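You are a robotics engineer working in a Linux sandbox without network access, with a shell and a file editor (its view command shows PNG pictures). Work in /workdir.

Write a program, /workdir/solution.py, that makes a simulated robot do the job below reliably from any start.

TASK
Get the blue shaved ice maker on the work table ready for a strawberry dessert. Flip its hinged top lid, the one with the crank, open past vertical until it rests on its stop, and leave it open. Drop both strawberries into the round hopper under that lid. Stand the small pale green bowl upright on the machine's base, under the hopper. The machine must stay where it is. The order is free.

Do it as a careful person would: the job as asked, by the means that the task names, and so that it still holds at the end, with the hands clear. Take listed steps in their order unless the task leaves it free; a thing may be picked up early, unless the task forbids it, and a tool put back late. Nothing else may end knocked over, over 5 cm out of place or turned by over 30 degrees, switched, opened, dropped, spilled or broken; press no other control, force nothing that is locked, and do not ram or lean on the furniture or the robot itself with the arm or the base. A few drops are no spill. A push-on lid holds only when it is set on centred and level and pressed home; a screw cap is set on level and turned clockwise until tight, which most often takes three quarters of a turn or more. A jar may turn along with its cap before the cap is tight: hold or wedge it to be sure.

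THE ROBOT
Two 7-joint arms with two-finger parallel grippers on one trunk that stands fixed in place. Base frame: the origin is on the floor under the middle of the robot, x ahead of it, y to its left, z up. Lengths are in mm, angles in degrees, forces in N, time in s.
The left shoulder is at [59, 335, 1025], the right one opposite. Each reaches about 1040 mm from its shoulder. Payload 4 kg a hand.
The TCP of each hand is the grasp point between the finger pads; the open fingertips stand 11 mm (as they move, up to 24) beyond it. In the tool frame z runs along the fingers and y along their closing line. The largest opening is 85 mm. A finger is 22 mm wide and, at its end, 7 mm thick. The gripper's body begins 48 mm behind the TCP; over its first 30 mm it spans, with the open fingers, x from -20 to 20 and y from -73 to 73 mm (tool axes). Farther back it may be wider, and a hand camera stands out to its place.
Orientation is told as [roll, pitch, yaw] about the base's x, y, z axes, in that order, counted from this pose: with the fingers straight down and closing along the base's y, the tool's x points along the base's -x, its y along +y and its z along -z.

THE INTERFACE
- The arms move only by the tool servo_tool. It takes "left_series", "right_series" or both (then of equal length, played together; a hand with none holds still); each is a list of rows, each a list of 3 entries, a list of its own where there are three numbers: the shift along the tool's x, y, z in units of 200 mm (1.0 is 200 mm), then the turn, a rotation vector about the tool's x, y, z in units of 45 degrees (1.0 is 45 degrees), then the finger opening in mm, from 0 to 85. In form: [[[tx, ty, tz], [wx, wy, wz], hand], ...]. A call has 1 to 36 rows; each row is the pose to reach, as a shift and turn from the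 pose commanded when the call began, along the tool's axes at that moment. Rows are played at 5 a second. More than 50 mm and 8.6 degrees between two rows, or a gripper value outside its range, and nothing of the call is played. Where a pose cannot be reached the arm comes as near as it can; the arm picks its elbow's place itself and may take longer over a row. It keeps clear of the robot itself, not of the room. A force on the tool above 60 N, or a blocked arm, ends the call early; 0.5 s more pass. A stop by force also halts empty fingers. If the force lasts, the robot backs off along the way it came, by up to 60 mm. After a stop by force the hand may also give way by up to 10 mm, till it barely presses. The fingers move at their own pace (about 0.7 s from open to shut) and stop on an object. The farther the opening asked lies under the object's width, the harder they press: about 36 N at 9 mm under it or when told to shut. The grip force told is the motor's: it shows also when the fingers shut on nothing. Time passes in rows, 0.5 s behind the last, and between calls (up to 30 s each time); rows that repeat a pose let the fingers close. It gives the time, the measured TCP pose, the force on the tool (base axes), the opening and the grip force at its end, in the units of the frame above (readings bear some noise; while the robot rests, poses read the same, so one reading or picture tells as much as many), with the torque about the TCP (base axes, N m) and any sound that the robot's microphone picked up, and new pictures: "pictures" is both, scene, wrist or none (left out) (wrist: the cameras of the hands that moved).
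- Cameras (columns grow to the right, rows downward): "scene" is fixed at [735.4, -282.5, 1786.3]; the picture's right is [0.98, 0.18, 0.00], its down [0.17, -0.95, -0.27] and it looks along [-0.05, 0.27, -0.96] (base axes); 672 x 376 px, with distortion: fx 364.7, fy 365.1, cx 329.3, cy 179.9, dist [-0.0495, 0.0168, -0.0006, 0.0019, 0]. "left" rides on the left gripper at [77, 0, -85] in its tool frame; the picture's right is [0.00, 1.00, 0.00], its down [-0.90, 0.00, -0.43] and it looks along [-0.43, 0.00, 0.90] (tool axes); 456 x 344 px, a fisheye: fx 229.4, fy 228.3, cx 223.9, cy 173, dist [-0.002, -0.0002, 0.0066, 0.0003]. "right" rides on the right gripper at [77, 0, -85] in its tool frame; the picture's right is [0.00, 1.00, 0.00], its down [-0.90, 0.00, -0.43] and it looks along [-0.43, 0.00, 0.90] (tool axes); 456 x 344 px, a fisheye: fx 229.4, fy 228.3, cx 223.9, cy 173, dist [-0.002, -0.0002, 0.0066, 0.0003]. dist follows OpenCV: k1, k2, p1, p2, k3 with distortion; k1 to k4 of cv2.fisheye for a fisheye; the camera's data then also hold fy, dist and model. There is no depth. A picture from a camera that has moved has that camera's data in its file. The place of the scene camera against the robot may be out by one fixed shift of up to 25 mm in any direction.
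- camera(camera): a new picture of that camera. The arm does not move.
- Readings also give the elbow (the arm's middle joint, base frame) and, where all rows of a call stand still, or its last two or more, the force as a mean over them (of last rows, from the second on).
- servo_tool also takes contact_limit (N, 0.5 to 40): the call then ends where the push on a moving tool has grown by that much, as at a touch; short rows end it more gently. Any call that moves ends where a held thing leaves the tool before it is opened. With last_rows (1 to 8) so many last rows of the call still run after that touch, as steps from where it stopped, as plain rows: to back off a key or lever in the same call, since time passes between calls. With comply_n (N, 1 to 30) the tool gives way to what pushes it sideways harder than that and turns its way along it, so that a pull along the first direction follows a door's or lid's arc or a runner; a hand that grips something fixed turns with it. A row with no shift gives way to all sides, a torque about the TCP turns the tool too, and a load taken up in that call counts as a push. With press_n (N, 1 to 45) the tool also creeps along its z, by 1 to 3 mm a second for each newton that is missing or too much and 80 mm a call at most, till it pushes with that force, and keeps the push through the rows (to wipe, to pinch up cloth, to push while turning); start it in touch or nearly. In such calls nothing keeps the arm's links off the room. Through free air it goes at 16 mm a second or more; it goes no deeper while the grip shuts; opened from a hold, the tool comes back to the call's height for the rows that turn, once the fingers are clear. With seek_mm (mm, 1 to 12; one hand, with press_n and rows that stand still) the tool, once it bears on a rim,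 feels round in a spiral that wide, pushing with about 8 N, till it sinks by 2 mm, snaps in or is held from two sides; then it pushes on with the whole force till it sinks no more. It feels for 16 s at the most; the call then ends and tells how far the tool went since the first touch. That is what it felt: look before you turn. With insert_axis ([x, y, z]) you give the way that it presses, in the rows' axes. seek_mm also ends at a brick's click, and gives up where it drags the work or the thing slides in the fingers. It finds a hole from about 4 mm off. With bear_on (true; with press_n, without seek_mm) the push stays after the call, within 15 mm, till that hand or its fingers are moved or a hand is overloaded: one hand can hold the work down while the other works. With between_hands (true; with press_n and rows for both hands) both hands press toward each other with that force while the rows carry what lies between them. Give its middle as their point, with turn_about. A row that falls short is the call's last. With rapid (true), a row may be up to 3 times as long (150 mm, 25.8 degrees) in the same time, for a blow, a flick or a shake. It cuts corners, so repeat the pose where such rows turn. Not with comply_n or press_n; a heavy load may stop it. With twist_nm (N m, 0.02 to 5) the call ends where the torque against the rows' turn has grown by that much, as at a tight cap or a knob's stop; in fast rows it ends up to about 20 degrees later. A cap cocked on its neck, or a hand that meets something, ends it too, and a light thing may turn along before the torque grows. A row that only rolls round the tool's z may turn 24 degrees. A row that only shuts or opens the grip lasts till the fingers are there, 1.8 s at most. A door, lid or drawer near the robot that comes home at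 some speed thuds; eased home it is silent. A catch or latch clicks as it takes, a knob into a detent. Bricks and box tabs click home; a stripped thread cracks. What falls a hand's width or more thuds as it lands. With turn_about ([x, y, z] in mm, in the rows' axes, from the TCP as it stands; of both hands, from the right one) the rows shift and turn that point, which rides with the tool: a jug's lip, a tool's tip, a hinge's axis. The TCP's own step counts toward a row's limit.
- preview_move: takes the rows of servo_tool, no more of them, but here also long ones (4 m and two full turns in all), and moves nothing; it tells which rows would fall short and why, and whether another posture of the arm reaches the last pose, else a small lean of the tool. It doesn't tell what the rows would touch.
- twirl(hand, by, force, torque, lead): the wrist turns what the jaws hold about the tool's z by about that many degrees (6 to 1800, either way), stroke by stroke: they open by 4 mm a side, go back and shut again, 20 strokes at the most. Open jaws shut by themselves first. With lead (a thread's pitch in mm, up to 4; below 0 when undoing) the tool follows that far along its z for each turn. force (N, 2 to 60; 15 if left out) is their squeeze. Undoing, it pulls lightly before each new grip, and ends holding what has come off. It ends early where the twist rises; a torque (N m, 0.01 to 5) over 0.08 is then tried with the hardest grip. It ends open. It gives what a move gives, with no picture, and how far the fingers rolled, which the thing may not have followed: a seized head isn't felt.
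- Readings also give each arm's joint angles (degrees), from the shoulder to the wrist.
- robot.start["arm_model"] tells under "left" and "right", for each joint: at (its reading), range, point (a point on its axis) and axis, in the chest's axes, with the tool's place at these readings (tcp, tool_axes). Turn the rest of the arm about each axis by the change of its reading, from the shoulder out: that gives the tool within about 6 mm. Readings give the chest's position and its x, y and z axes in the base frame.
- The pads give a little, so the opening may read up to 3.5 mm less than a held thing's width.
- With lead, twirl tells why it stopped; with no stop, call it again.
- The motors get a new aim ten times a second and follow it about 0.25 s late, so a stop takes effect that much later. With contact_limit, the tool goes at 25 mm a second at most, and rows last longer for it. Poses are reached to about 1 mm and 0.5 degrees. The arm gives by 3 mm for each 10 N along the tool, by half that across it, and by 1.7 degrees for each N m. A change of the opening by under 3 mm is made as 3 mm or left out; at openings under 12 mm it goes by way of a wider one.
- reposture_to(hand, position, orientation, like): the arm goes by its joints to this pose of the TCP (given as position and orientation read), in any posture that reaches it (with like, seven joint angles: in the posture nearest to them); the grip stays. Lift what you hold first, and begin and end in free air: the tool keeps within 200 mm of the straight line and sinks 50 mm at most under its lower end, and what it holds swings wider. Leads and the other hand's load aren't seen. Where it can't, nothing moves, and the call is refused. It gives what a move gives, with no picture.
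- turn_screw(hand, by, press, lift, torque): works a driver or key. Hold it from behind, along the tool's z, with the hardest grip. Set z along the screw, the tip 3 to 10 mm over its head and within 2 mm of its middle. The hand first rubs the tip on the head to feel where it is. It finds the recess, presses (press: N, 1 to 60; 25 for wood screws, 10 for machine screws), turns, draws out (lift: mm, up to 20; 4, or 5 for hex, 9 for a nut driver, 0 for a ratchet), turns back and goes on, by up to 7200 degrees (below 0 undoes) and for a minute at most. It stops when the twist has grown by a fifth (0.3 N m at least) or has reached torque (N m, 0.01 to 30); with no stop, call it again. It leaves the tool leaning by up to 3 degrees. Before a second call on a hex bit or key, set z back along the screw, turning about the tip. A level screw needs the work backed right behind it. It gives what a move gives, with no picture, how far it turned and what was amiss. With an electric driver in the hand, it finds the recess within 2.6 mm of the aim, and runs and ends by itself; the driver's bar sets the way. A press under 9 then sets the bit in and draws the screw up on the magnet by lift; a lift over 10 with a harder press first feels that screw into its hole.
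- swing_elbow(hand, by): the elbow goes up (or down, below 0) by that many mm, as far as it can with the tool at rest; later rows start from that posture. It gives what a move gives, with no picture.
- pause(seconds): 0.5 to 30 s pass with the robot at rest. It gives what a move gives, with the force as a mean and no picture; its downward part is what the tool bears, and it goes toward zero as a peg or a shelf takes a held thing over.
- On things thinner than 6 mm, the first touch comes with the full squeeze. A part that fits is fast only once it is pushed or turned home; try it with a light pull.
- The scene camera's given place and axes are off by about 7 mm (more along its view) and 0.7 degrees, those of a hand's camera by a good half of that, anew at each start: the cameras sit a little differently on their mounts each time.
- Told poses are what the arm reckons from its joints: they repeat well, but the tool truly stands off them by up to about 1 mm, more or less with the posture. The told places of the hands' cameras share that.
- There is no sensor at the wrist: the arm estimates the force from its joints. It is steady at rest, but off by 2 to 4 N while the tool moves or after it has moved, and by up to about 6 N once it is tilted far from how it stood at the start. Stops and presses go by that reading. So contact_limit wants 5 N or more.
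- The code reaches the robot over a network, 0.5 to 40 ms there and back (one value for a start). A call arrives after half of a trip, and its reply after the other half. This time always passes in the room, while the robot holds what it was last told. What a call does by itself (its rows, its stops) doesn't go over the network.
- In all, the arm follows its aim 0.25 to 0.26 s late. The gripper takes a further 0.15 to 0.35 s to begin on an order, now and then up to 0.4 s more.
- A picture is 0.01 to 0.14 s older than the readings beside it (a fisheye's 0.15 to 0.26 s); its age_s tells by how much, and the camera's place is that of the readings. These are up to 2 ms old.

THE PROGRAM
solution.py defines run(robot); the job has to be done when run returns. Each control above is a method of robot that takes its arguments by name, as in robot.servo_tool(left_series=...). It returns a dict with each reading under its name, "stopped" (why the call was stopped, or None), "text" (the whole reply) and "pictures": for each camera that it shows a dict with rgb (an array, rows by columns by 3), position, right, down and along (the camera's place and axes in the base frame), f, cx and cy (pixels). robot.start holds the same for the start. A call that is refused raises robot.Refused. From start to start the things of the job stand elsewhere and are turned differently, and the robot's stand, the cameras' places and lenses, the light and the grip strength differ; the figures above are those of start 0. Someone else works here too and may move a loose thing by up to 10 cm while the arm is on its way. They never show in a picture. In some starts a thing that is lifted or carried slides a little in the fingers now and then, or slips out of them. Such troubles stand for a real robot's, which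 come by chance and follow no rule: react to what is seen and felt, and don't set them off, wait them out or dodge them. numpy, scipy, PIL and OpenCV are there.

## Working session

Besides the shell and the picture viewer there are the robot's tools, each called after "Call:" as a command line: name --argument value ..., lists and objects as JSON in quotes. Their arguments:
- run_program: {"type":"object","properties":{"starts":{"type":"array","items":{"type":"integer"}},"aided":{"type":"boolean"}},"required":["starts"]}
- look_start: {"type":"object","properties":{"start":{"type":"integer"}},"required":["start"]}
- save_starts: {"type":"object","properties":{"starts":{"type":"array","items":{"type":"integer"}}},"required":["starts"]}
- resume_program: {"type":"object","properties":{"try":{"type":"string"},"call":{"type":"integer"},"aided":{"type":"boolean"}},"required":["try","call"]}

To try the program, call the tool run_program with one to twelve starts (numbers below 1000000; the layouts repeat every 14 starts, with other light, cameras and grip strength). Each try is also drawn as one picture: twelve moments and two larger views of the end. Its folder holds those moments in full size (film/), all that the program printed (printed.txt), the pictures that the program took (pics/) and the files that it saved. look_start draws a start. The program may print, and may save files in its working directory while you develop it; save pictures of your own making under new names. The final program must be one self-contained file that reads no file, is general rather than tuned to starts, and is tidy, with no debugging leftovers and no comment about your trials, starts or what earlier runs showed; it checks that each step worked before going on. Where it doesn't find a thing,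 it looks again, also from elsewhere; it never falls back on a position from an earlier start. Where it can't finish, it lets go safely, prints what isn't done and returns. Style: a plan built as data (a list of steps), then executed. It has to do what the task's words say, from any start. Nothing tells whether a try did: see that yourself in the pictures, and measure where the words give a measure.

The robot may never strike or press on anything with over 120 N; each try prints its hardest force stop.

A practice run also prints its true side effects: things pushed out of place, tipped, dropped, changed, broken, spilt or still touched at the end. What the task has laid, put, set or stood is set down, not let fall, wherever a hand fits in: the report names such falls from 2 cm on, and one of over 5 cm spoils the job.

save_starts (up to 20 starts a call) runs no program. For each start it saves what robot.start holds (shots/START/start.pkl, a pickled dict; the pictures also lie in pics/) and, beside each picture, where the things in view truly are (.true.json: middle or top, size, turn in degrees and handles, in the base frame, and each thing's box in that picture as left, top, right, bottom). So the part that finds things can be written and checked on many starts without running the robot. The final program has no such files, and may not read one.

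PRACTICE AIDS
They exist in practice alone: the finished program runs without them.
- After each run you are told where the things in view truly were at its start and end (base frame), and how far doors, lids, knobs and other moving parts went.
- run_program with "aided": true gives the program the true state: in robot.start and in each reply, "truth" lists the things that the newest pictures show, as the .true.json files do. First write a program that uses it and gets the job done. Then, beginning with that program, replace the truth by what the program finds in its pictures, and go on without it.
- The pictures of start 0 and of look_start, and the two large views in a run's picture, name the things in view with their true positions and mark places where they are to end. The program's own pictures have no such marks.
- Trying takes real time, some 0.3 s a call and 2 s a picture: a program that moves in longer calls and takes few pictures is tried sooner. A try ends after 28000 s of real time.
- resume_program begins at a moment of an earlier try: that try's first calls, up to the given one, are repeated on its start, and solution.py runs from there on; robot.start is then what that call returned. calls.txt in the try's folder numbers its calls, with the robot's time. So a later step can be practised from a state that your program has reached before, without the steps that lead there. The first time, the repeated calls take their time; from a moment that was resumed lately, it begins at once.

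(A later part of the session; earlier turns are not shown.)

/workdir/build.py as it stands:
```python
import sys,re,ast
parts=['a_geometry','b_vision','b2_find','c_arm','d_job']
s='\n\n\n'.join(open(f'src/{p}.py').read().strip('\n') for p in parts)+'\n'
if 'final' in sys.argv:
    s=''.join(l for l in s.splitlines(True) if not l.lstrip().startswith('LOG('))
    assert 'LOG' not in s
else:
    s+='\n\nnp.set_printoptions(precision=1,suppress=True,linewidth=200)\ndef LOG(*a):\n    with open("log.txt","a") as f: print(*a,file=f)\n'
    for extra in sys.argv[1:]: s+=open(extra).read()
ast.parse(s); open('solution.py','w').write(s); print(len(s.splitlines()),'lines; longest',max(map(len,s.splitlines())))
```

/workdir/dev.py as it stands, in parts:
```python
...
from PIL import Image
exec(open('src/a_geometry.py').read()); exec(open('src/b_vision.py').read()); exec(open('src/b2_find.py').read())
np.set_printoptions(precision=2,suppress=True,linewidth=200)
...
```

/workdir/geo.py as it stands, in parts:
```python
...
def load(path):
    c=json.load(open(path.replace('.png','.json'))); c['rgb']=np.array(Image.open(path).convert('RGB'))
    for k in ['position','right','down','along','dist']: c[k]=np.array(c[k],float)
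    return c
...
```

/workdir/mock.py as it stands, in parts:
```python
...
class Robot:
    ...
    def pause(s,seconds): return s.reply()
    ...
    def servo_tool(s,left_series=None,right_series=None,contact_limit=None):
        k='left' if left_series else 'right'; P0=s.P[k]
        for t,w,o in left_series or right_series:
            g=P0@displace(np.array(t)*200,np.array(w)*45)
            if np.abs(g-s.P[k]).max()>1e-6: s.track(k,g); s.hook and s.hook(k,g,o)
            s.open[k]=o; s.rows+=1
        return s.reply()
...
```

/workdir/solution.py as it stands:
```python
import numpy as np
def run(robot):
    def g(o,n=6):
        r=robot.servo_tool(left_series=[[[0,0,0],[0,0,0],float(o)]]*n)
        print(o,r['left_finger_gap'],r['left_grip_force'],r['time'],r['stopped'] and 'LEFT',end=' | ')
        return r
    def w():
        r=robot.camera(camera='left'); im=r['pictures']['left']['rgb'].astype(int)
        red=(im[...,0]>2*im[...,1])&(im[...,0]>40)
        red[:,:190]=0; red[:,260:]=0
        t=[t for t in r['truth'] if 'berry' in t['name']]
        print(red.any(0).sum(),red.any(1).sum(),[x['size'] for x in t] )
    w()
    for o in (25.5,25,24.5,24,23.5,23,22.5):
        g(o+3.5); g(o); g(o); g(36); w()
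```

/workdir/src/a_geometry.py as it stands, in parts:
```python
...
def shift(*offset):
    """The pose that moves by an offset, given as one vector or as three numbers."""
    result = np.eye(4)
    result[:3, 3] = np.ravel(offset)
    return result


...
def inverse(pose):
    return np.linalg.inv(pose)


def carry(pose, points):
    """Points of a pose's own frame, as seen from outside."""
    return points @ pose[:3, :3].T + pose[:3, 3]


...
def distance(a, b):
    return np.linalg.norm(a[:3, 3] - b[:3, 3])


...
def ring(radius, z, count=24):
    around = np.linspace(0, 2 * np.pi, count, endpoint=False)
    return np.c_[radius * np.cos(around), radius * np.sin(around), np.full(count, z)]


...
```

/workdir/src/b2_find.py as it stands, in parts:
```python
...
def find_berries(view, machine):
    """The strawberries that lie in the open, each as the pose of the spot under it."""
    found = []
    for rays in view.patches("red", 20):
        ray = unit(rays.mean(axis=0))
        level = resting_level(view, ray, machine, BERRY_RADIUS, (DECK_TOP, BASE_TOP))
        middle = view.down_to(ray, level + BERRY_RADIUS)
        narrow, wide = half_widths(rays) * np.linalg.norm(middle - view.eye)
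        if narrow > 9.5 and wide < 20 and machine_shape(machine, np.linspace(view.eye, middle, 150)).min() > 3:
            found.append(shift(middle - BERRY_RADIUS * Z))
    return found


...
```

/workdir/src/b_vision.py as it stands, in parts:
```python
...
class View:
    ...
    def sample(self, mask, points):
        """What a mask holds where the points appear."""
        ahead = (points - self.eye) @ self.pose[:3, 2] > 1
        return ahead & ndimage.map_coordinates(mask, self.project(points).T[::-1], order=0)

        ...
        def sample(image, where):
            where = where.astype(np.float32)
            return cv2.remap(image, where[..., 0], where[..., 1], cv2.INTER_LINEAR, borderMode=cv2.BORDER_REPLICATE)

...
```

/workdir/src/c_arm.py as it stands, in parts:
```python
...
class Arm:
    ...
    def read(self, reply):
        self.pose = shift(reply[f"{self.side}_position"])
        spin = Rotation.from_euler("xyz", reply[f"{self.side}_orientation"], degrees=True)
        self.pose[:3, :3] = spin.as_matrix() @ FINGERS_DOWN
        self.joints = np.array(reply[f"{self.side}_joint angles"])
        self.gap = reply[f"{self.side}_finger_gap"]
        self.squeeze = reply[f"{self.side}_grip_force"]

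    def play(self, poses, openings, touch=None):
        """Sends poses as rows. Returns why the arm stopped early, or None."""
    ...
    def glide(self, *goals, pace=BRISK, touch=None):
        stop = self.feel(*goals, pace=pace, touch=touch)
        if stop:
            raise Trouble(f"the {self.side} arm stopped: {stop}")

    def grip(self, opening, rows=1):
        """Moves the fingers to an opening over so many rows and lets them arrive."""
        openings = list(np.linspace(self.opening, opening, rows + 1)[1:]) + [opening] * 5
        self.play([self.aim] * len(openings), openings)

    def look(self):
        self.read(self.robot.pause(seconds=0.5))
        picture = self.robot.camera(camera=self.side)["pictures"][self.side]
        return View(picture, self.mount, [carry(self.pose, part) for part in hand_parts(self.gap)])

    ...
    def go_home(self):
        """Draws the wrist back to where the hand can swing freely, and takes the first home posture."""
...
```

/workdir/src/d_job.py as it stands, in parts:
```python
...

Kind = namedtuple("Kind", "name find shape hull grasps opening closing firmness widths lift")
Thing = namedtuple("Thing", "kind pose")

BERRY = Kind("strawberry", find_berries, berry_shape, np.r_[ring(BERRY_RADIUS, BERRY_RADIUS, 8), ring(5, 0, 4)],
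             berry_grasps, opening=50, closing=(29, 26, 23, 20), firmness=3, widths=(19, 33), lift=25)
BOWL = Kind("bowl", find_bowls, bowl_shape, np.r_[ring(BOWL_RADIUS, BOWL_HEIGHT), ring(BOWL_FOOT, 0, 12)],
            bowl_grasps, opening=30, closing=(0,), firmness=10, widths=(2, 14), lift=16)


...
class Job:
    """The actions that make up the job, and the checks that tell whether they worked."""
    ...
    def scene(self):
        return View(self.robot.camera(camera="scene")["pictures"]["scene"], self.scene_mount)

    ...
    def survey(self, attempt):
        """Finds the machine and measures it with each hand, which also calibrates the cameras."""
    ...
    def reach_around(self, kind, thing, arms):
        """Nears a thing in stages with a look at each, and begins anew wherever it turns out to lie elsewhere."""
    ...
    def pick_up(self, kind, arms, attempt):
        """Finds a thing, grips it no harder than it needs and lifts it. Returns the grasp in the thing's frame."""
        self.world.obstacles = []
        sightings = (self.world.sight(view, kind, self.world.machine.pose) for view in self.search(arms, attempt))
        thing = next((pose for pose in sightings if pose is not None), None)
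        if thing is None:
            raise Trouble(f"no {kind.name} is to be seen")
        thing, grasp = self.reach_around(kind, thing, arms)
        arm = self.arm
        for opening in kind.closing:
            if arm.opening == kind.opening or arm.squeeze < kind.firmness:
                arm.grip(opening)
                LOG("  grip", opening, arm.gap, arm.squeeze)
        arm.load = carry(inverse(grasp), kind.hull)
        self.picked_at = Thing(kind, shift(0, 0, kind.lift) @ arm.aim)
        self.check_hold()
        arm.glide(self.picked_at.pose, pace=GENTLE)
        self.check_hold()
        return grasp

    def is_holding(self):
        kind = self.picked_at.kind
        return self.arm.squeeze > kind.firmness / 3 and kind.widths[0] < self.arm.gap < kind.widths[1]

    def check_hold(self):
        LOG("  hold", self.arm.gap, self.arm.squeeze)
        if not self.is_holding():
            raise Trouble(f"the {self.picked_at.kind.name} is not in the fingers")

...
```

Call:
resume_program --try "011_start111" --call 54 --aided true

```text
start 111: the program ran to its end; ended at 166 s after 36 calls; force stops 0; side effects: berry broken; picture: runs/014_start111/film.png
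truly, at the start (base frame, mm): ice hopper lid middle [830.0, -53.0, 920.0], turned to -0.0 degrees (shut 0.0, open 95.0); strawberry middle [796.0, 280.0, 725.0], turned -158.0 degrees; strawberry middle [766.0, 355.0, 725.0], turned -106.0 degrees; small side bowl middle [828.0, -428.0, 731.0], turned 52.0 degrees; shaved ice stand top [830.0, -70.0, 722.0], turned 0.0 degrees
truly, at the end (base frame, mm): ice hopper lid middle [830.0, 20.0, 974.0], turned to 95.0 degrees (shut 0.0, open 95.0); strawberry middle [796.0, 280.0, 725.0], turned -158.0 degrees; ice hopper top [830.0, -50.0, 853.0], turned 0.0 degrees; strawberry middle [766.0, 355.0, 725.0], turned -107.0 degrees; small side bowl middle [828.0, -428.0, 731.0], turned 52.0 degrees; shaved ice stand top [830.0, -70.0, 722.0], turned 0.0 degrees; folded dumpling skin middle [975.0, 400.0, 714.0], turned -90.0 degrees; dumpling press middle [983.0, 280.0, 719.0], turned -90.0 degrees; dumpling press leaf middle [1037.0, 280.0, 721.0], turned to -0.0 degrees (shut 0.0, open 180.0); rice ball mould middle [1032.0, 520.0, 730.0], turned -90.0 degrees; matcha bowl middle [1020.0, 130.0, 746.0], turned -90.0 degrees; rice ball plunger middle [983.0, 619.0, 735.0], turned -90.0 degrees; cooked rice portion middle [1120.0, 410.0, 735.0], turned -90.0 degrees; soy sauce dish middle [1120.0, 410.0, 719.0], turned -90.0 degrees; shaved ice crank middle [873.0, 54.0, 968.0], turned to -0.2 degrees (shut 0.0, open 360.0); bamboo tea whisk middle [990.0, 30.0, 762.0], turned -90.0 degrees
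truly, parts that move: ice hopper lid turns from 0 (shut) to 95 (open) degrees: -0 at the start, -0 to 95 on the way, 95 at the end; dumpling press leaf turns from 0 (shut) to 180 (open) degrees: -0 at the start, -0 to -0 on the way, -0 at the end; shaved ice crank turns from 0 (shut) to 360 (open) degrees: -0.2 at the start, -0.2 to -0.2 on the way, -0.2 at the end
45 45 [[28.0, 28.0, 30.0], [28.0, 28.0, 30.0]]
29.0 29.2 0.1 113.8 None | 25.5 25.9 1.0 115.5 None | 25.5 25.9 0.2 117.2 None | 36 36.5 0.1 119.4 None | 44 44 [[28.0, 28.0, 30.0], [28.0, 28.0, 30.0]]
28.5 28.4 0.1 121.5 None | 25 25.7 1.8 123.3 None | 25 25.7 1.6 125.0 None | 36 35.9 0.1 127.1 None | 44 44 [[28.0, 28.0, 30.0], [28.0, 28.0, 30.0]]
28.0 28.1 0.1 129.3 None | 24.5 24.8 5.8 131.0 None | 24.5 24.8 5.9 132.7 None | 36 35.6 0.1 134.9 None | 44 44 [[28.0, 28.0, 30.0], [28.0, 28.0, 30.0]]
27.5 27.5 0.1 137.0 None | 24 25.1 3.0 138.8 None | 24 25.1 3.3 140.5 None | 36 36.5 0.0 142.8 None | 44 44 [[28.0, 28.0, 30.0], [28.0, 28.0, 30.0]]
27.0 27.5 0.1 145.0 None | 23.5 23.5 0.2 146.8 LEFT | 23.5 23.5 0.0 148.6 None | 36 36.5 0.1 150.7 None | 37 44 [[28.0, 28.0, 30.0], [28.0, 28.0, 30.0]]
26.5 26.5 0.1 152.8 None | 23 22.4 0.0 154.6 None | 23 22.4 0.1 156.3 None | 36 36.5 0.0 158.6 None | 37 44 [[28.0, 28.0, 30.0], [28.0, 28.0, 30.0]]
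26.0 25.7 0.1 160.8 None | 22.5 22.4 0.1 162.5 None | 22.5 22.4 0.0 164.2 None | 36 36.5 0.1 166.4 None | 37 44 [[28.0, 28.0, 30.0], [28.0, 28.0, 30.0]]
```

```bash
cd /workdir && cat > src/x_crush.py <<'E'

def run(robot):
    job = Job(robot); job.survey(0)
    arms=[job.arms[0]]
    things=[p for p in find_berries(job.scene(), job.world.machine)]
    first=None
    for k in range(2):
        if k==0:
            thing=things[0]
        else:
            c=[t.pose for t in job.world.obstacles if t.kind is BERRY and distance(t.pose,first)>25]+[t for t in things if distance(t,first)>25]
            if not c: break
            thing=c[0]
        thing,grasp=job.reach_around(BERRY,thing,arms); first=thing
        arm=job.arm; out=[]; top=0
        for o in np.arange(27.5,21,-.5):
            arm.play([arm.aim]*8,[o+3.5]*3+[o]*5)
            out.append(f"{o}:{arm.gap}/{arm.squeeze}")
            if top>1.5 and arm.squeeze<0.6: break
            top=max(top,arm.squeeze)
        LOG('CRUSH',*out)
        arm.grip(50); arm.glide(arm.aim@shift(0,0,-120))
E
python build.py src/x_crush.py
```

```text
1122 lines; longest 152
```

Call:
run_program --starts '[102,103,109,113,116,106]'

```text
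start 102: the program ran to its end; ended at 141 s after 70 calls; force stops 0; side effects: berry broken; berry broken; picture: runs/015_start102/film.png
truly, at the start (base frame, mm): ice hopper lid middle [880.0, -53.0, 920.0], turned to -0.0 degrees (shut 0.0, open 95.0); strawberry middle [811.0, 72.0, 725.0], turned -162.0 degrees; ice hopper top [880.0, -50.0, 853.0], turned 0.0 degrees; strawberry middle [931.0, 107.0, 725.0], turned 125.0 degrees; small side bowl middle [844.0, -310.0, 731.0], turned 72.0 degrees; shaved ice stand top [880.0, -70.0, 722.0], turned 0.0 degrees
truly, at the end (base frame, mm): ice hopper lid middle [880.0, -53.0, 920.0], turned to -0.0 degrees (shut 0.0, open 95.0); strawberry middle [811.0, 72.0, 725.0], turned -162.0 degrees; strawberry middle [932.0, 108.0, 725.0], turned 125.0 degrees; small side bowl middle [844.0, -310.0, 731.0], turned 72.0 degrees; shaved ice stand top [880.0, -70.0, 722.0], turned 0.0 degrees; shaved ice maker middle [880.0, -50.0, 810.0], turned 0.0 degrees; shaved ice crank middle [923.0, -50.0, 955.0], turned to -0.0 degrees (shut 0.0, open 360.0); bamboo tea whisk middle [1040.0, 30.0, 762.0], turned -90.0 degrees; matcha bowl middle [1070.0, 130.0, 746.0], turned -90.0 degrees; dumpling press middle [1033.0, 280.0, 719.0], turned -90.0 degrees; dumpling press leaf middle [1087.0, 280.0, 721.0], turned to -0.0 degrees (shut 0.0, open 180.0); china radish grater middle [1080.0, -100.0, 723.0], turned -90.0 degrees; folded dumpling skin middle [1025.0, 400.0, 714.0], turned -90.0 degrees; radish piece middle [1050.0, -220.0, 755.0], turned -90.0 degrees
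truly, parts that move: ice hopper lid turns from 0 (shut) to 95 (open) degrees: -0 at the start, -0 to -0 on the way, -0 at the end; shaved ice crank turns from 0 (shut) to 360 (open) degrees: -0 at the start, -0 to -0 on the way, -0 at the end; dumpling press leaf turns from 0 (shut) to 180 (open) degrees: -0 at the start, -0 to -0 on the way, -0 at the end

start 103: the program ran to its end; ended at 164 s after 85 calls; force stops 0; side effects: none; picture: runs/015_start103/film.png
truly, at the start (base frame, mm): ice hopper lid middle [830.0, -53.0, 920.0], turned to -0.0 degrees (shut 0.0, open 95.0); strawberry middle [692.0, 121.0, 725.0], turned -21.0 degrees; strawberry middle [879.0, 195.0, 725.0], turned -10.0 degrees; small side bowl middle [744.0, -435.0, 731.0], turned 53.0 degrees; shaved ice stand top [830.0, -70.0, 722.0], turned 0.0 degrees
truly, at the end (base frame, mm): ice hopper lid middle [830.0, -53.0, 920.0], turned to -0.0 degrees (shut 0.0, open 95.0); strawberry middle [692.0, 122.0, 725.0], turned -20.0 degrees; strawberry middle [879.0, 195.0, 725.0], turned -11.0 degrees; small side bowl middle [744.0, -435.0, 731.0], turned 53.0 degrees; shaved ice maker middle [830.0, -50.0, 810.0], turned 0.0 degrees; shaved ice crank middle [873.0, -50.0, 955.0], turned to -0.0 degrees (shut 0.0, open 360.0); bamboo tea whisk middle [990.0, 30.0, 762.0], turned -90.0 degrees; matcha bowl middle [1020.0, 130.0, 746.0], turned -90.0 degrees; dumpling press middle [983.0, 280.0, 719.0], turned -90.0 degrees; dumpling press leaf middle [1037.0, 280.0, 721.0], turned to -0.0 degrees (shut 0.0, open 180.0); folded dumpling skin middle [975.0, 400.0, 714.0], turned -90.0 degrees; china radish grater middle [1030.0, -100.0, 723.0], turned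 -90.0 degrees
truly, parts that move: ice hopper lid turns from 0 (shut) to 95 (open) degrees: -0 at the start, -0 to -0 on the way, -0 at the end; shaved ice crank turns from 0 (shut) to 360 (open) degrees: -0 at the start, -0 to -0 on the way, -0 at the end; dumpling press leaf turns from 0 (shut) to 180 (open) degrees: -0 at the start, -0 to -0 on the way, -0 at the end

start 109: the program ran to its end; ended at 157 s after 82 calls; force stops 0; side effects: berry broken; picture: runs/015_start109/film.png
truly, at the start (base frame, mm): ice hopper lid middle [830.0, -53.0, 920.0], turned to -0.0 degrees (shut 0.0, open 95.0); strawberry middle [734.0, 152.0, 725.0], turned -78.0 degrees; ice hopper top [830.0, -50.0, 853.0], turned 0.0 degrees; strawberry middle [807.0, 220.0, 725.0], turned -110.0 degrees; small side bowl middle [829.0, -392.0, 731.0], turned -117.0 degrees; shaved ice stand top [830.0, -70.0, 722.0], turned 0.0 degrees
truly, at the end (base frame, mm): ice hopper lid middle [830.0, -53.0, 920.0], turned to -0.0 degrees (shut 0.0, open 95.0); strawberry middle [734.0, 152.0, 725.0], turned -77.0 degrees; strawberry middle [807.0, 218.0, 725.0], turned -113.0 degrees; small side bowl middle [829.0, -392.0, 731.0], turned -117.0 degrees; shaved ice stand top [830.0, -70.0, 722.0], turned 0.0 degrees; shaved ice maker middle [830.0, -50.0, 810.0], turned 0.0 degrees; shaved ice crank middle [873.0, -50.0, 955.0], turned to -0.0 degrees (shut 0.0, open 360.0); bamboo tea whisk middle [990.0, 30.0, 762.0], turned -90.0 degrees; matcha bowl middle [1020.0, 130.0, 746.0], turned -90.0 degrees; dumpling press middle [983.0, 280.0, 719.0], turned -90.0 degrees; dumpling press leaf middle [1037.0, 280.0, 721.0], turned to -0.0 degrees (shut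 0.0, open 180.0); folded dumpling skin middle [975.0, 400.0, 714.0], turned -90.0 degrees; china radish grater middle [1030.0, -100.0, 723.0], turned -90.0 degrees
truly, parts that move: ice hopper lid turns from 0 (shut) to 95 (open) degrees: -0 at the start, -0 to -0 on the way, -0 at the end; shaved ice crank turns from 0 (shut) to 360 (open) degrees: -0 at the start, -0 to -0 on the way, -0 at the end; dumpling press leaf turns from 0 (shut) to 180 (open) degrees: -0 at the start, -0 to -0 on the way, -0 at the end

start 113: the program ran to its end; ended at 167 s after 85 calls; force stops 0; side effects: none; picture: runs/015_start113/film.png
truly, at the start (base frame, mm): ice hopper lid middle [830.0, -103.0, 920.0], turned to -0.0 degrees (shut 0.0, open 95.0); strawberry middle [902.0, 63.0, 725.0], turned 172.0 degrees; ice hopper top [830.0, -100.0, 853.0], turned 0.0 degrees; strawberry middle [941.0, 381.0, 725.0], turned -72.0 degrees; small side bowl middle [812.0, -340.0, 731.0], turned -32.0 degrees; shaved ice stand top [830.0, -120.0, 722.0], turned 0.0 degrees
truly, at the end (base frame, mm): ice hopper lid middle [830.0, -103.0, 920.0], turned to -0.0 degrees (shut 0.0, open 95.0); strawberry middle [903.0, 62.0, 725.0], turned 170.0 degrees; strawberry middle [942.0, 380.0, 725.0], turned -69.0 degrees; small side bowl middle [812.0, -340.0, 731.0], turned -32.0 degrees; folded dumpling skin middle [975.0, 350.0, 714.0], turned -90.0 degrees; rice ball mould middle [1032.0, 470.0, 730.0], turned -90.0 degrees; dumpling press middle [983.0, 230.0, 719.0], turned -90.0 degrees; rice ball plunger middle [983.0, 569.0, 735.0], turned -90.0 degrees; dumpling press leaf middle [1037.0, 230.0, 721.0], turned to -0.0 degrees (shut 0.0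, open 180.0); cooked rice portion middle [1120.0, 360.0, 735.0], turned -90.0 degrees; soy sauce dish middle [1120.0, 360.0, 719.0], turned -90.0 degrees; matcha bowl middle [1020.0, 80.0, 746.0], turned -90.0 degrees; rice cooker start key middle [1186.0, 548.0, 878.0], slid to -0.0 (shut 0.0, open 2.0); hot water unlock key middle [1212.0, 292.0, 952.0], slid to -0.0 (shut 0.0, open 2.0); measuring jug middle [1050.0, 682.0, 770.0], turned -90.0 degrees; hot water key middle [1212.0, 248.0, 952.0], slid to -0.0 (shut 0.0, open 2.0)
truly, parts that move: ice hopper lid turns from 0 (shut) to 95 (open) degrees: -0 at the start, -0 to -0 on the way, -0 at the end; shaved ice crank turns from 0 (shut) to 360 (open) degrees: -0 at the start, -0 to -0 on the way, -0 at the end; dumpling press leaf turns from 0 (shut) to 180 (open) degrees: -0 at the start, -0 to -0 on the way, -0 at the end; hot water key slides from 0 (shut) to 2 (open) mm: -0 at the start, -0 to -0 on the way, -0 at the end; rice cooker start key slides from 0 (shut) to 2 (open) mm: -0 at the start, -0 to -0 on the way, -0 at the end; hot water unlock key slides from 0 (shut) to 2 (open) mm: -0 at the start, -0 to -0 on the way, -0 at the end

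start 116: the program ran to its end; ended at 154 s after 80 calls; force stops 0; side effects: berry broken; berry broken; picture: runs/015_start116/film.png
truly, at the start (base frame, mm): ice hopper lid middle [880.0, -53.0, 920.0], turned to -0.0 degrees (shut 0.0, open 95.0); strawberry middle [811.0, 72.0, 725.0], turned -162.0 degrees; ice hopper top [880.0, -50.0, 853.0], turned 0.0 degrees; strawberry middle [931.0, 107.0, 725.0], turned 125.0 degrees; small side bowl middle [844.0, -310.0, 731.0], turned 72.0 degrees; shaved ice stand top [880.0, -70.0, 722.0], turned 0.0 degrees
truly, at the end (base frame, mm): ice hopper lid middle [880.0, -53.0, 920.0], turned to -0.0 degrees (shut 0.0, open 95.0); strawberry middle [811.0, 71.0, 725.0], turned -162.0 degrees; strawberry middle [932.0, 107.0, 725.0], turned 125.0 degrees; small side bowl middle [844.0, -310.0, 731.0], turned 72.0 degrees; shaved ice stand top [880.0, -70.0, 722.0], turned 0.0 degrees; shaved ice maker middle [880.0, -50.0, 810.0], turned 0.0 degrees; shaved ice crank middle [923.0, -50.0, 955.0], turned to -0.0 degrees (shut 0.0, open 360.0); bamboo tea whisk middle [1040.0, 30.0, 762.0], turned -90.0 degrees; matcha bowl middle [1070.0, 130.0, 746.0], turned -90.0 degrees; dumpling press middle [1033.0, 280.0, 719.0], turned -90.0 degrees; dumpling press leaf middle [1087.0, 280.0, 721.0], turned to -0.0 degrees (shut 0.0, open 180.0); china radish grater middle [1080.0, -100.0, 723.0], turned -90.0 degrees; folded dumpling skin middle [1025.0, 400.0, 714.0], turned -90.0 degrees; radish piece middle [1050.0, -220.0, 755.0], turned -90.0 degrees
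truly, parts that move: ice hopper lid turns from 0 (shut) to 95 (open) degrees: -0 at the start, -0 to -0 on the way, -0 at the end; shaved ice crank turns from 0 (shut) to 360 (open) degrees: -0 at the start, -0 to -0 on the way, -0 at the end; dumpling press leaf turns from 0 (shut) to 180 (open) degrees: -0 at the start, -0 to -0 on the way, -0 at the end

start 106: the program ran to its end; ended at 155 s after 80 calls; force stops 0; side effects: berry broken; berry broken; picture: runs/015_start106/film.png
truly, at the start (base frame, mm): ice hopper lid middle [830.0, -103.0, 920.0], turned to -0.0 degrees (shut 0.0, open 95.0); strawberry middle [693.0, 19.0, 725.0], turned 26.0 degrees; ice hopper top [830.0, -100.0, 853.0], turned 0.0 degrees; strawberry middle [680.0, 301.0, 725.0], turned -83.0 degrees; small side bowl middle [873.0, -271.0, 731.0], turned 170.0 degrees; shaved ice stand top [830.0, -120.0, 722.0], turned 0.0 degrees
truly, at the end (base frame, mm): ice hopper lid middle [830.0, -103.0, 920.0], turned to -0.0 degrees (shut 0.0, open 95.0); strawberry middle [693.0, 20.0, 725.0], turned 25.0 degrees; strawberry middle [680.0, 300.0, 725.0], turned -82.0 degrees; small side bowl middle [873.0, -271.0, 731.0], turned 170.0 degrees; shaved ice stand top [830.0, -120.0, 722.0], turned 0.0 degrees; folded dumpling skin middle [975.0, 350.0, 714.0], turned -90.0 degrees; dumpling press middle [983.0, 230.0, 719.0], turned -90.0 degrees; dumpling press leaf middle [1037.0, 230.0, 721.0], turned to -0.0 degrees (shut 0.0, open 180.0); rice ball mould middle [1032.0, 470.0, 730.0], turned -90.0 degrees; shaved ice maker middle [830.0, -100.0, 810.0], turned 0.0 degrees; matcha bowl middle [1020.0, 80.0, 746.0], turned -90.0 degrees; rice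 ball plunger middle [983.0, 569.0, 735.0], turned -90.0 degrees
truly, parts that move: ice hopper lid turns from 0 (shut) to 95 (open) degrees: -0 at the start, -0 to -0 on the way, -0 at the end; shaved ice crank turns from 0 (shut) to 360 (open) degrees: -0 at the start, -0 to -0 on the way, -0 at the end; dumpling press leaf turns from 0 (shut) to 180 (open) degrees: -0 at the start, -0 to -0 on the way, -0 at the end
```

```bash
cd /workdir && grep CRUSH runs/015_*/log.txt | sed 's/runs.015_start//; s/.log.txt:CRUSH//'
```

```text
102 27.5:27.2/0.1 27.0:27.2/0.0 26.5:26.9/1.2 26.0:26.9/0.6 25.5:26.3/0.8 25.0:26.3/1.9 24.5:25.5/5.4 24.0:25.5/4.6 23.5:23.5/0.0
102 27.5:27.7/0.0 27.0:27.2/0.3 26.5:27.2/0.5 26.0:26.9/1.6 25.5:26.3/2.6 25.0:26.3/2.0 24.5:26.0/4.4 24.0:24.1/0.0
103 27.5:27.2/0.1 27.0:27.2/0.0 26.5:26.9/0.2 26.0:26.9/0.7 25.5:26.3/0.7 25.0:29.1/0.0 24.5:25.2/1.6 24.0:25.2/1.5 23.5:24.9/4.3 23.0:24.9/3.4 22.5:24.9/4.6 22.0:24.9/3.9 21.5:24.4/5.7
103 27.5:27.2/0.0 27.0:27.2/0.1 26.5:26.9/0.3 26.0:26.9/0.5 25.5:29.1/0.0 25.0:25.2/0.1 24.5:24.9/1.0 24.0:24.9/1.6 23.5:24.9/1.7 23.0:24.4/4.2 22.5:24.4/3.5 22.0:24.4/3.9 21.5:24.1/6.0
106 27.5:27.3/0.0 27.0:27.3/0.1 26.5:26.5/0.0 26.0:26.5/0.0 25.5:25.7/0.6 25.0:25.7/0.2 24.5:25.4/1.6 24.0:25.4/2.2 23.5:25.0/3.2 23.0:23.0/0.1
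106 27.5:28.1/0.0 27.0:27.3/0.5 26.5:27.3/0.0 26.0:26.9/1.3 25.5:26.5/2.0 25.0:26.1/2.3 24.5:26.1/3.5 24.0:25.7/4.4 23.5:25.7/6.5 23.0:26.5/2.0 22.5:22.6/0.1
109 27.5:27.2/0.1 27.0:27.2/0.1 26.5:26.3/0.1 26.0:26.3/0.1 25.5:25.2/0.1 25.0:25.2/0.1 24.5:24.9/1.4 24.0:24.4/2.1 23.5:24.4/3.0 23.0:24.4/3.3 22.5:24.1/3.6 22.0:24.1/6.4 21.5:23.5/7.3
109 27.5:28.0/0.0 27.0:26.9/0.0 26.5:26.9/0.1 26.0:26.3/1.0 25.5:26.3/1.4 25.0:30.5/1.4 24.5:25.5/2.8 24.0:25.5/3.2 23.5:24.4/1.8 23.0:23.2/0.1
113 27.5:27.2/0.1 27.0:27.2/0.1 26.5:26.8/0.6 26.0:26.5/1.7 25.5:26.5/1.7 25.0:26.5/1.5 24.5:30.5/1.9 24.0:24.8/1.3 23.5:24.5/2.0 23.0:24.5/1.8 22.5:24.0/4.1 22.0:24.5/3.4 21.5:24.0/5.4
113 27.5:27.5/0.0 27.0:26.8/0.0 26.5:26.8/0.0 26.0:26.0/0.2 25.5:26.0/0.0 25.0:25.5/0.7 24.5:25.2/1.3 24.0:25.2/1.7 23.5:24.8/2.1 23.0:26.5/1.9 22.5:24.5/4.2 22.0:24.5/4.7 21.5:24.5/4.2
116 27.5:27.2/0.1 27.0:27.2/0.1 26.5:26.7/0.8 26.0:26.7/0.4 25.5:26.5/2.1 25.0:26.0/2.1 24.5:26.0/3.3 24.0:25.2/1.4 23.5:23.7/1.2 23.0:23.7/0.7 22.5:23.2/2.0 22.0:23.2/2.8 21.5:22.8/3.2
116 27.5:27.2/0.4 27.0:27.2/0.0 26.5:26.7/0.8 26.0:26.7/0.7 25.5:34.4/1.2 25.0:26.5/3.0 24.5:34.0/1.7 24.0:24.4/0.0
```

```bash
cd /workdir && tail -22 runs/015_start116/calls.txt | tr '\n' ';'; cat > solution.py <<'E'
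import numpy as np
def run(robot):
    def g(os):
        r=robot.servo_tool(left_series=[[[0,0,0],[0,0,0],float(o)] for o in os])
        print(os[-1],r['left_finger_gap'],r['left_grip_force'],r['time'],r['stopped'] and 'LEFT',end=' | ')
        return r
    print(robot.start['left_finger_gap'],robot.start['left_grip_force'],robot.start['time'])
    robot.camera(camera='left')
    for k in range(4):
        r=robot.pause(seconds=.5); print(r['left_finger_gap'],r['left_grip_force'],r['time'])
    robot.camera(camera='left')
    for k in range(3): g([25.5])
    robot.camera(camera='left')
E
```

```text
59 115.4 s servo_tool;60 117.1 s servo_tool;61 119.3 s servo_tool;62 120.2 s servo_tool;63 121.3 s pause;64 121.3 s camera;65 126.1 s servo_tool;66 127.1 s pause;67 127.1 s camera;68 130.7 s servo_tool;69 131.7 s pause;70 131.7 s camera;71 134.3 s servo_tool;72 136.4 s servo_tool;73 138.5 s servo_tool;74 140.7 s servo_tool;75 143.1 s servo_tool;76 145.2 s servo_tool;77 147.7 s servo_tool;78 149.9 s servo_tool;79 152.2 s servo_tool;80 153.7 s servo_tool;
```

Call:
resume_program --try "015_start116" --call 75

```text
start 116: the program ran to its end; ended at 150 s after 10 calls; force stops 0; side effects: berry broken; berry is still touched; picture: runs/016_start116/film.png
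truly, at the start (base frame, mm): ice hopper lid middle [880.0, -53.0, 920.0], turned to -0.0 degrees (shut 0.0, open 95.0); strawberry middle [811.0, 72.0, 725.0], turned -162.0 degrees; ice hopper top [880.0, -50.0, 853.0], turned 0.0 degrees; strawberry middle [931.0, 107.0, 725.0], turned 125.0 degrees; small side bowl middle [844.0, -310.0, 731.0], turned 72.0 degrees; shaved ice stand top [880.0, -70.0, 722.0], turned 0.0 degrees
truly, at the end (base frame, mm): ice hopper lid middle [880.0, -53.0, 920.0], turned to -0.0 degrees (shut 0.0, open 95.0); strawberry middle [811.0, 71.0, 725.0], turned -162.0 degrees; strawberry middle [932.0, 107.0, 725.0], turned 125.0 degrees; small side bowl middle [844.0, -310.0, 731.0], turned 72.0 degrees; shaved ice stand top [880.0, -70.0, 722.0], turned 0.0 degrees; shaved ice maker middle [880.0, -50.0, 810.0], turned 0.0 degrees; bamboo tea whisk middle [1040.0, 30.0, 762.0], turned -90.0 degrees; matcha bowl middle [1070.0, 130.0, 746.0], turned -90.0 degrees; shaved ice crank middle [923.0, -50.0, 955.0], turned to -0.0 degrees (shut 0.0, open 360.0); dumpling press middle [1033.0, 280.0, 719.0], turned -90.0 degrees; china radish grater middle [1080.0, -100.0, 723.0], turned -90.0 degrees; dumpling press leaf middle [1087.0, 280.0, 721.0], turned to -0.0 degrees (shut 0.0, open 180.0); radish piece middle [1050.0, -220.0, 755.0], turned -90.0 degrees; folded dumpling skin middle [1025.0, 400.0, 714.0], turned -90.0 degrees; flowered tea cup middle [1210.0, 180.0, 738.0], turned -90.0 degrees
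truly, parts that move: ice hopper lid turns from 0 (shut) to 95 (open) degrees: -0 at the start, -0 to -0 on the way, -0 at the end; shaved ice crank turns from 0 (shut) to 360 (open) degrees: -0 at the start, -0 to -0 on the way, -0 at the end; dumpling press leaf turns from 0 (shut) to 180 (open) degrees: -0 at the start, -0 to -0 on the way, -0 at the end
34.4 1.7 143.1
26.5 2.1 144.2
26.5 2.1 145.2
26.5 1.8 146.2
26.5 2.3 147.3
25.5 26.5 1.9 148.0 None | 25.5 26.5 2.0 148.7 None | 25.5 26.5 1.7 149.5 None |
```

```bash
cd /workdir && ls runs/016_start116/pics; cat > /tmp/c.py <<'E'
import sys,cv2,numpy as np
t=[cv2.resize(cv2.imread(f)[150:344,110:340],None,fx=2.5,fy=2.5,interpolation=cv2.INTER_CUBIC) for f in sys.argv[1:]]
cv2.imwrite('/tmp/m.png',(255*(np.hstack(t)/255.)**.6).astype(np.uint8))
E
python /tmp/c.py $(ls runs/016_start116/pics/*left.png | tail -3)
```

```text
097_left.json
097_left.png
102_left.json
102_left.png
106_left.json
106_left.png
```

View /tmp/m.png

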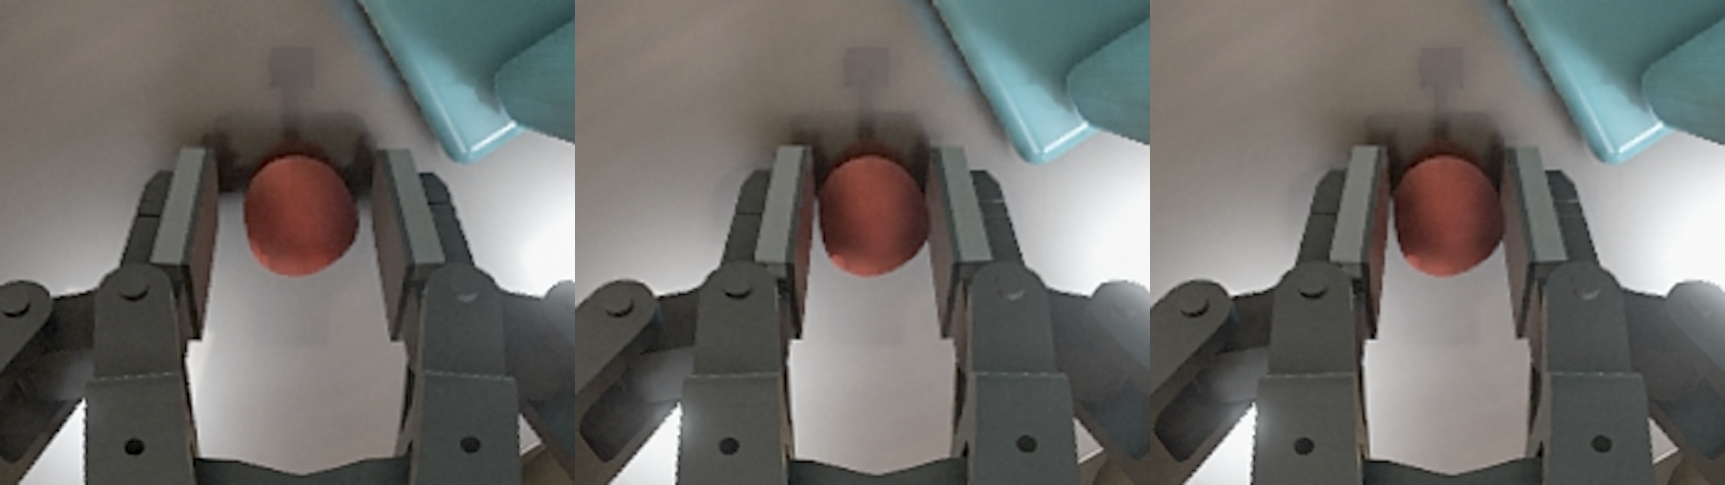

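```bash
cd /workdir && cat src/b_vision.py
```

```text
# ---------------------------------------------------------------- pictures

CAMERA_ON_TOOL = shift(77, 0, -85) @ turn(Y, -25.5) @ turn(Z, 90)

Outline = namedtuple("Outline", "shape centre radius eye rays pixel")
Fit = namedtuple("Fit", "values support share")


def camera_pose(eye, target, up):
    """The tool pose that puts the hand's camera at eye, looking at target."""
    along = unit(np.subtract(target, eye, dtype=float))
    right = unit(np.cross(along, up))
    return axes(eye, right, np.cross(along, right), along) @ inverse(CAMERA_ON_TOOL)


class View:
    """A picture with its camera model and the colours that matter for the job."""

    def __init__(self, picture, mount=np.eye(4), hand=()):
        self.pose = axes(*(picture[key] for key in ("position", "right", "down", "along"))) @ mount
        self.eye = self.pose[:3, 3]
        self.focal = np.array([picture["f"], picture["fy"]])
        self.middle = np.array([picture["cx"], picture["cy"]])
        self.distortion = np.array(picture["dist"], float)
        self.lens = cv2.fisheye if picture["model"] == "fisheye" else cv2
        self.pixel = 1 / picture["f"]
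        self.image = cv2.GaussianBlur(np.asarray(picture["rgb"], np.float32), (0, 0), 0.8)
        self.free = self.unobstructed(hand)

        r, g, b = self.image.transpose(2, 0, 1) + 4
        cold, verdant, light = np.log(b / r), np.log(g / np.sqrt(r * b)), self.image.max(axis=2)
        colours = {
            "blue": (cold > 0.33) & (verdant > 0.08) & (light > 35),
            "green": (cold > -0.12) & (cold < 0.33) & (verdant > np.maximum(0.075, 0.04 + 0.35 * cold)) & (light > 45),
            "white": (np.abs(cold) < 0.3) & (np.abs(verdant) < 0.07) & (light > 110),
            "red": (r > 1.7 * np.maximum(g, b)) & (g - b < 0.25 * (r - b)) & (light > 25),
        }
        self.colours = {name: ndimage.binary_opening(mask, np.ones((3, 3))) for name, mask in colours.items()}

    def unobstructed(self, hand):
        """Where the picture shows the room, and neither the hand nor its own border."""
        free = np.zeros(self.image.shape[:2], np.uint8)
        free[4:-4, 4:-4] = 1
        if self.lens is cv2.fisheye:
            free &= cv2.circle(np.zeros_like(free), tuple(self.middle.astype(int).tolist()), 245, 1, -1)
        for part in hand:
            ahead = part[unit(part - self.eye) @ self.pose[:3, 2] > 0.3]
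            if len(ahead) > 2 and np.linalg.norm(ahead - self.eye, axis=1).min() > 45:
                hull = cv2.convexHull(self.project(ahead).astype(np.int32))
                cv2.fillConvexPoly(free, hull, 0)
                cv2.polylines(free, [hull], True, 0, 9)
        return free > 0

    def project(self, points):
        local = carry(inverse(self.pose), np.reshape(points, (1, -1, 3)))
        flat = self.lens.projectPoints(local, np.zeros(3), np.zeros(3), np.eye(3), self.distortion)[0]
        return flat.reshape(-1, 2) * self.focal + self.middle

    def rays(self, pixels):
        flat = (np.reshape(pixels, (-1, 1, 2)) - self.middle) / self.focal
        flat = self.lens.undistortPoints(flat, np.eye(3), self.distortion).reshape(-1, 2)
        return unit(np.c_[flat, np.ones(len(flat))] @ self.pose[:3, :3].T)

    def down_to(self, rays, z):
        """Where rays come down to a height."""
        return self.eye + rays * (z - self.eye[2]) / np.minimum(rays[..., 2:], -1e-3)

    def sample(self, mask, points):
        """What a mask holds where the points appear."""
        ahead = (points - self.eye) @ self.pose[:3, 2] > 1
        return ahead & ndimage.map_coordinates(mask, self.project(points).T[::-1], order=0)

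    def shows(self, point):
        return self.sample(self.free, point[None])[0]

    def patches(self, colour, smallest):
        """The rays through each connected patch of a colour, the largest patch first."""
        labels, _ = ndimage.label(self.colours[colour])
        patches = [np.transpose(where[::-1]) for where in ndimage.value_indices(labels, ignore_value=0).values()]
        return [self.rays(patch) for patch in sorted(patches, key=len, reverse=True) if len(patch) >= smallest]

    def outline(self, colour, shape, pose, centre, radius, covered_by=()):
        """Rays through the edges of a colour around where a shape is thought to be, save where others cover it."""
        mask = ndimage.binary_fill_holes(self.colours[colour])
        edge = mask & ~ndimage.binary_erosion(mask) & self.free
        for cover in covered_by:
            edge &= ~ndimage.binary_dilation(self.colours[cover], iterations=4)
        rows, columns = np.nonzero(edge)
        pixels, rays = np.c_[columns, rows].astype(float), np.empty((0, 3))
        if len(pixels):
            rays, target = self.rays(pixels), carry(pose, np.array(centre, float)) - self.eye
            pixels = pixels[(np.linalg.norm(np.cross(rays, target), axis=1) < radius) & (rays @ target > 0)]
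            pixels = pixels[::len(pixels) // 350 + 1]
        rays = self.rays(self.sharpen(pixels, mask)) if len(pixels) else rays[:0]
        return Outline(shape, np.array(centre, float), radius, self.eye, rays, self.pixel)

    def sharpen(self, pixels, mask):
        """Moves edge pixels across their edge to where the colour changes fastest."""
        def sample(image, where):
            where = where.astype(np.float32)
            return cv2.remap(image, where[..., 0], where[..., 1], cv2.INTER_LINEAR, borderMode=cv2.BORDER_REPLICATE)

        slope = np.dstack(np.gradient(cv2.GaussianBlur(mask.astype(np.float32), (0, 0), 2))[::-1])
        outward = -unit(sample(slope, pixels[None])[0] + 1e-9)
        steps = np.arange(-3.5, 4.1, 0.5)
        profile = sample(self.image, pixels[:, None] + steps[:, None] * outward[:, None])
        change = np.linalg.norm(profile[:, 2:] - profile[:, :-2], axis=2)
        weight = np.maximum(change - 0.7 * change.max(axis=1, keepdims=True), 0) + 1e-9
        return pixels + outward * (weight @ steps[1:-1] / weight.sum(axis=1))[:, None]


def graze(outline, into):
    """How far along each ray of an outline it comes nearest to its shape; 'into' leads to the shape's frame."""
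    eye, rays = carry(into, outline.eye), outline.rays @ into[:3, :3].T
    depths = rays @ (outline.centre - eye)
    for count, span in ((41, 1), (11, 0.05), (11, 0.01)):
        steps = np.linspace(-span, span, count) * outline.radius
        tried = depths[:, None] + steps
        depths = depths + steps[outline.shape(eye + tried[..., None] * rays[:, None]).argmin(axis=1)]
    return np.maximum(depths, 20)


def fit_outlines(outlines, frames, spread, start=None, slack=(24, 16, 10, 6, 4, 3, 2, 2, 2)):
    """Finds the values for which the outlines' rays just graze their shapes.

    frames(values) gives for each outline the pose that leads from its rays into its shape's frame.
    The values are expected within spread of zero. Edges farther off than the slack, which narrows
    from round to round and is given in pixels, are ignored. The result also tells how many edge
    points support the fit, and what share of all they are.
    """
    spread = np.array(spread, float)
    values = np.zeros(len(spread)) if start is None else np.array(start, float)
    for width in slack:
        depths = [graze(outline, into) for outline, into in zip(outlines, frames(values))]

        def misses(trial):
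            return np.concatenate([
                outline.shape(carry(into, outline.eye + depth[:, None] * outline.rays)) / (depth * outline.pixel)
                for outline, into, depth in zip(outlines, frames(trial), depths)])

        miss = misses(values)
        jacobian = np.transpose([(misses(values + 0.02 * step) - miss) / 0.02 for step in np.eye(len(values))])
        weighted = jacobian.T * np.maximum(1 - (miss / width) ** 2, 0) ** 2 / (4 + width)
        values = values - np.linalg.solve(weighted @ jacobian + np.diag(spread ** -2),
                                          weighted @ miss + values * spread ** -2)
    support = int((np.abs(miss) < 1.2).sum())
    return Fit(values, support, support / max(len(miss), 1))
```

```bash
cd /workdir && python - <<'E'
import re
p='src/d_job.py'; s=open(p).read()
s=s.replace('''Kind = namedtuple("Kind", "name find shape hull grasps opening closing firmness widths lift")''','''Kind = namedtuple("Kind", "name colour find shape hull grasps opening closing firmness widths lift")''')
s=s.replace('''BERRY = Kind("strawberry", find_berries, berry_shape, np.r_[ring(BERRY_RADIUS, BERRY_RADIUS, 8), ring(5, 0, 4)],
             berry_grasps, opening=50, closing=(29, 26, 23, 20), firmness=3, widths=(19, 33), lift=25)
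BOWL = Kind("bowl", find_bowls, bowl_shape, np.r_[ring(BOWL_RADIUS, BOWL_HEIGHT), ring(BOWL_FOOT, 0, 12)],
            bowl_grasps, opening=30, closing=(0,), firmness=10, widths=(2, 14), lift=16)
''','''# A strawberry bursts if the fingers aim 2 mm under its width, so they feel for it in small steps.
BERRY = Kind("strawberry", "red", find_berries, berry_shape,
             np.r_[ring(BERRY_RADIUS, BERRY_RADIUS, 8), ring(5, 0, 4)], berry_grasps,
             opening=50, closing=np.arange(29.5, 19, -0.5), firmness=1.2, widths=(18, 33), lift=25)
BOWL = Kind("bowl", "green", find_bowls, bowl_shape,
            np.r_[ring(BOWL_RADIUS, BOWL_HEIGHT), ring(BOWL_FOOT, 0, 12)], bowl_grasps,
            opening=30, closing=(0,), firmness=10, widths=(2, 14), lift=16)
''')
s=s.replace('''        for opening in kind.closing:
            if arm.opening == kind.opening or arm.squeeze < kind.firmness:
                arm.grip(opening)
                LOG("  grip", opening, arm.gap, arm.squeeze)
        arm.load = carry(inverse(grasp), kind.hull)
        self.picked_at = Thing(kind, shift(0, 0, kind.lift) @ arm.aim)
        self.check_hold()
''','''        arm.pinch(kind.closing, kind.firmness)
        arm.load = carry(inverse(grasp), kind.hull)
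        self.picked_at = Thing(kind, shift(0, 0, kind.lift) @ arm.aim)
        self.check_hold()
''')
s=s.replace('''        kind = self.picked_at.kind
        return self.arm.squeeze > kind.firmness / 3 and kind.widths[0] < self.arm.gap < kind.widths[1]
''','''        """Whether the fingers stand as wide as the thing, and either feel it or are seen to have it."""
        arm, kind = self.arm, self.picked_at.kind
        if not kind.widths[0] < arm.gap < kind.widths[1]:
            return False
        if arm.squeeze > 0.7 * kind.firmness:
            return True
        view = arm.look()
        return view.sample(view.colours[kind.colour], carry(arm.pose, arm.load.mean(axis=0, keepdims=True)))[0]
''')
open(p,'w').write(s)
p='src/c_arm.py'; s=open(p).read()
s=s.replace('''    def look(self):''','''    def pinch(self, openings, force):
        """Tries one opening after another until the grip has a force. Each is neared from well outside."""
        for opening in openings:
            if self.opening < opening + 6:
                self.grip(opening + 6)
            self.grip(opening)
            LOG("  grip", opening, self.gap, self.squeeze)
            if self.squeeze >= force:
                return

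    def look(self):''')
open(p,'w').write(s)
p='src/b2_find.py'; s=open(p).read()
s=s.replace('narrow > 9.5 and','narrow > 8.5 and')
open(p,'w').write(s)
E
cat runs/011_start107/log.txt | sed -n '/stand the bowl/,$p' | cut -c1-160; cat > src/x_crush.py <<'E'

def run(robot):
    job = Job(robot); job.survey(0)
    arms=[job.arms[0]]
    things=[p for p in find_berries(job.scene(), job.world.machine)]
    first=None
    for k in range(2):
        if k==0:
            thing=things[0]
        else:
            c=[t.pose for t in job.world.obstacles if t.kind is BERRY and distance(t.pose,first)>25]+[t for t in things if distance(t,first)>25]
            if not c: break
            thing=c[0]
        thing,grasp=job.reach_around(BERRY,thing,arms); first=thing
        arm=job.arm; out=[]; top=0
        for o in np.arange(27.5,21,-.5):
            arm.grip(o+6); arm.grip(o)
            out.append(f"{o}:{arm.gap}/{arm.squeeze}")
            if top>1.5 and arm.squeeze<0.6: break
            top=max(top,arm.squeeze)
        LOG('CRUSH',*out)
        arm.grip(50); arm.glide(arm.aim@shift(0,0,-120))
    job.arms[0].go_home(); job.arms[0].look()
E
python build.py src/x_crush.py
```

```text
STEP stand the bowl on the base under the hopper 0
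  sight ('b', 833.9, -283.2, 710.0, 0)
  sight ('b', 843.4, -285.7, 710.0, 0)
  sight ('b', 843.4, -285.8, 710.0, 0)
  sight ('b', 843.2, -285.9, 710.0, 0)
  sight
  sight
via home -40.0
STEP stand the bowl on the base under the hopper 1
  sight ('b', 751.3, -302.4, 710.0, 0)
  sight ('b', 750.5, -302.1, 710.0, 0)
  sight ('b', 750.1, -302.6, 710.0, 0)
  sight ('b', 750.0, -302.3, 710.0, 0)
  grip 0 3.9 33.5
  hold 3.9 33.5
  hold 3.9 33.6
  placing 6 30
  in hand [-3.1 -2.4 -1.5] [-0.9  3.5  0. ] 164
  hold 2.8 32.3
  placing 6 30
  hold 3.2 33.0
  down [ 1.2 -0.5  3.3]
via home -40.0
  placed [  2.1 -15.1  12. ] 1.0
lid 94.9 [-0.5 -0.5  0.1] 0.65 [345, 329, 334, 327, 329, 389]
cover 0.85
cover 0.85
via home -40.0
  placed [  2.  -14.2  12. ] 1.0
1139 lines; longest 152
```

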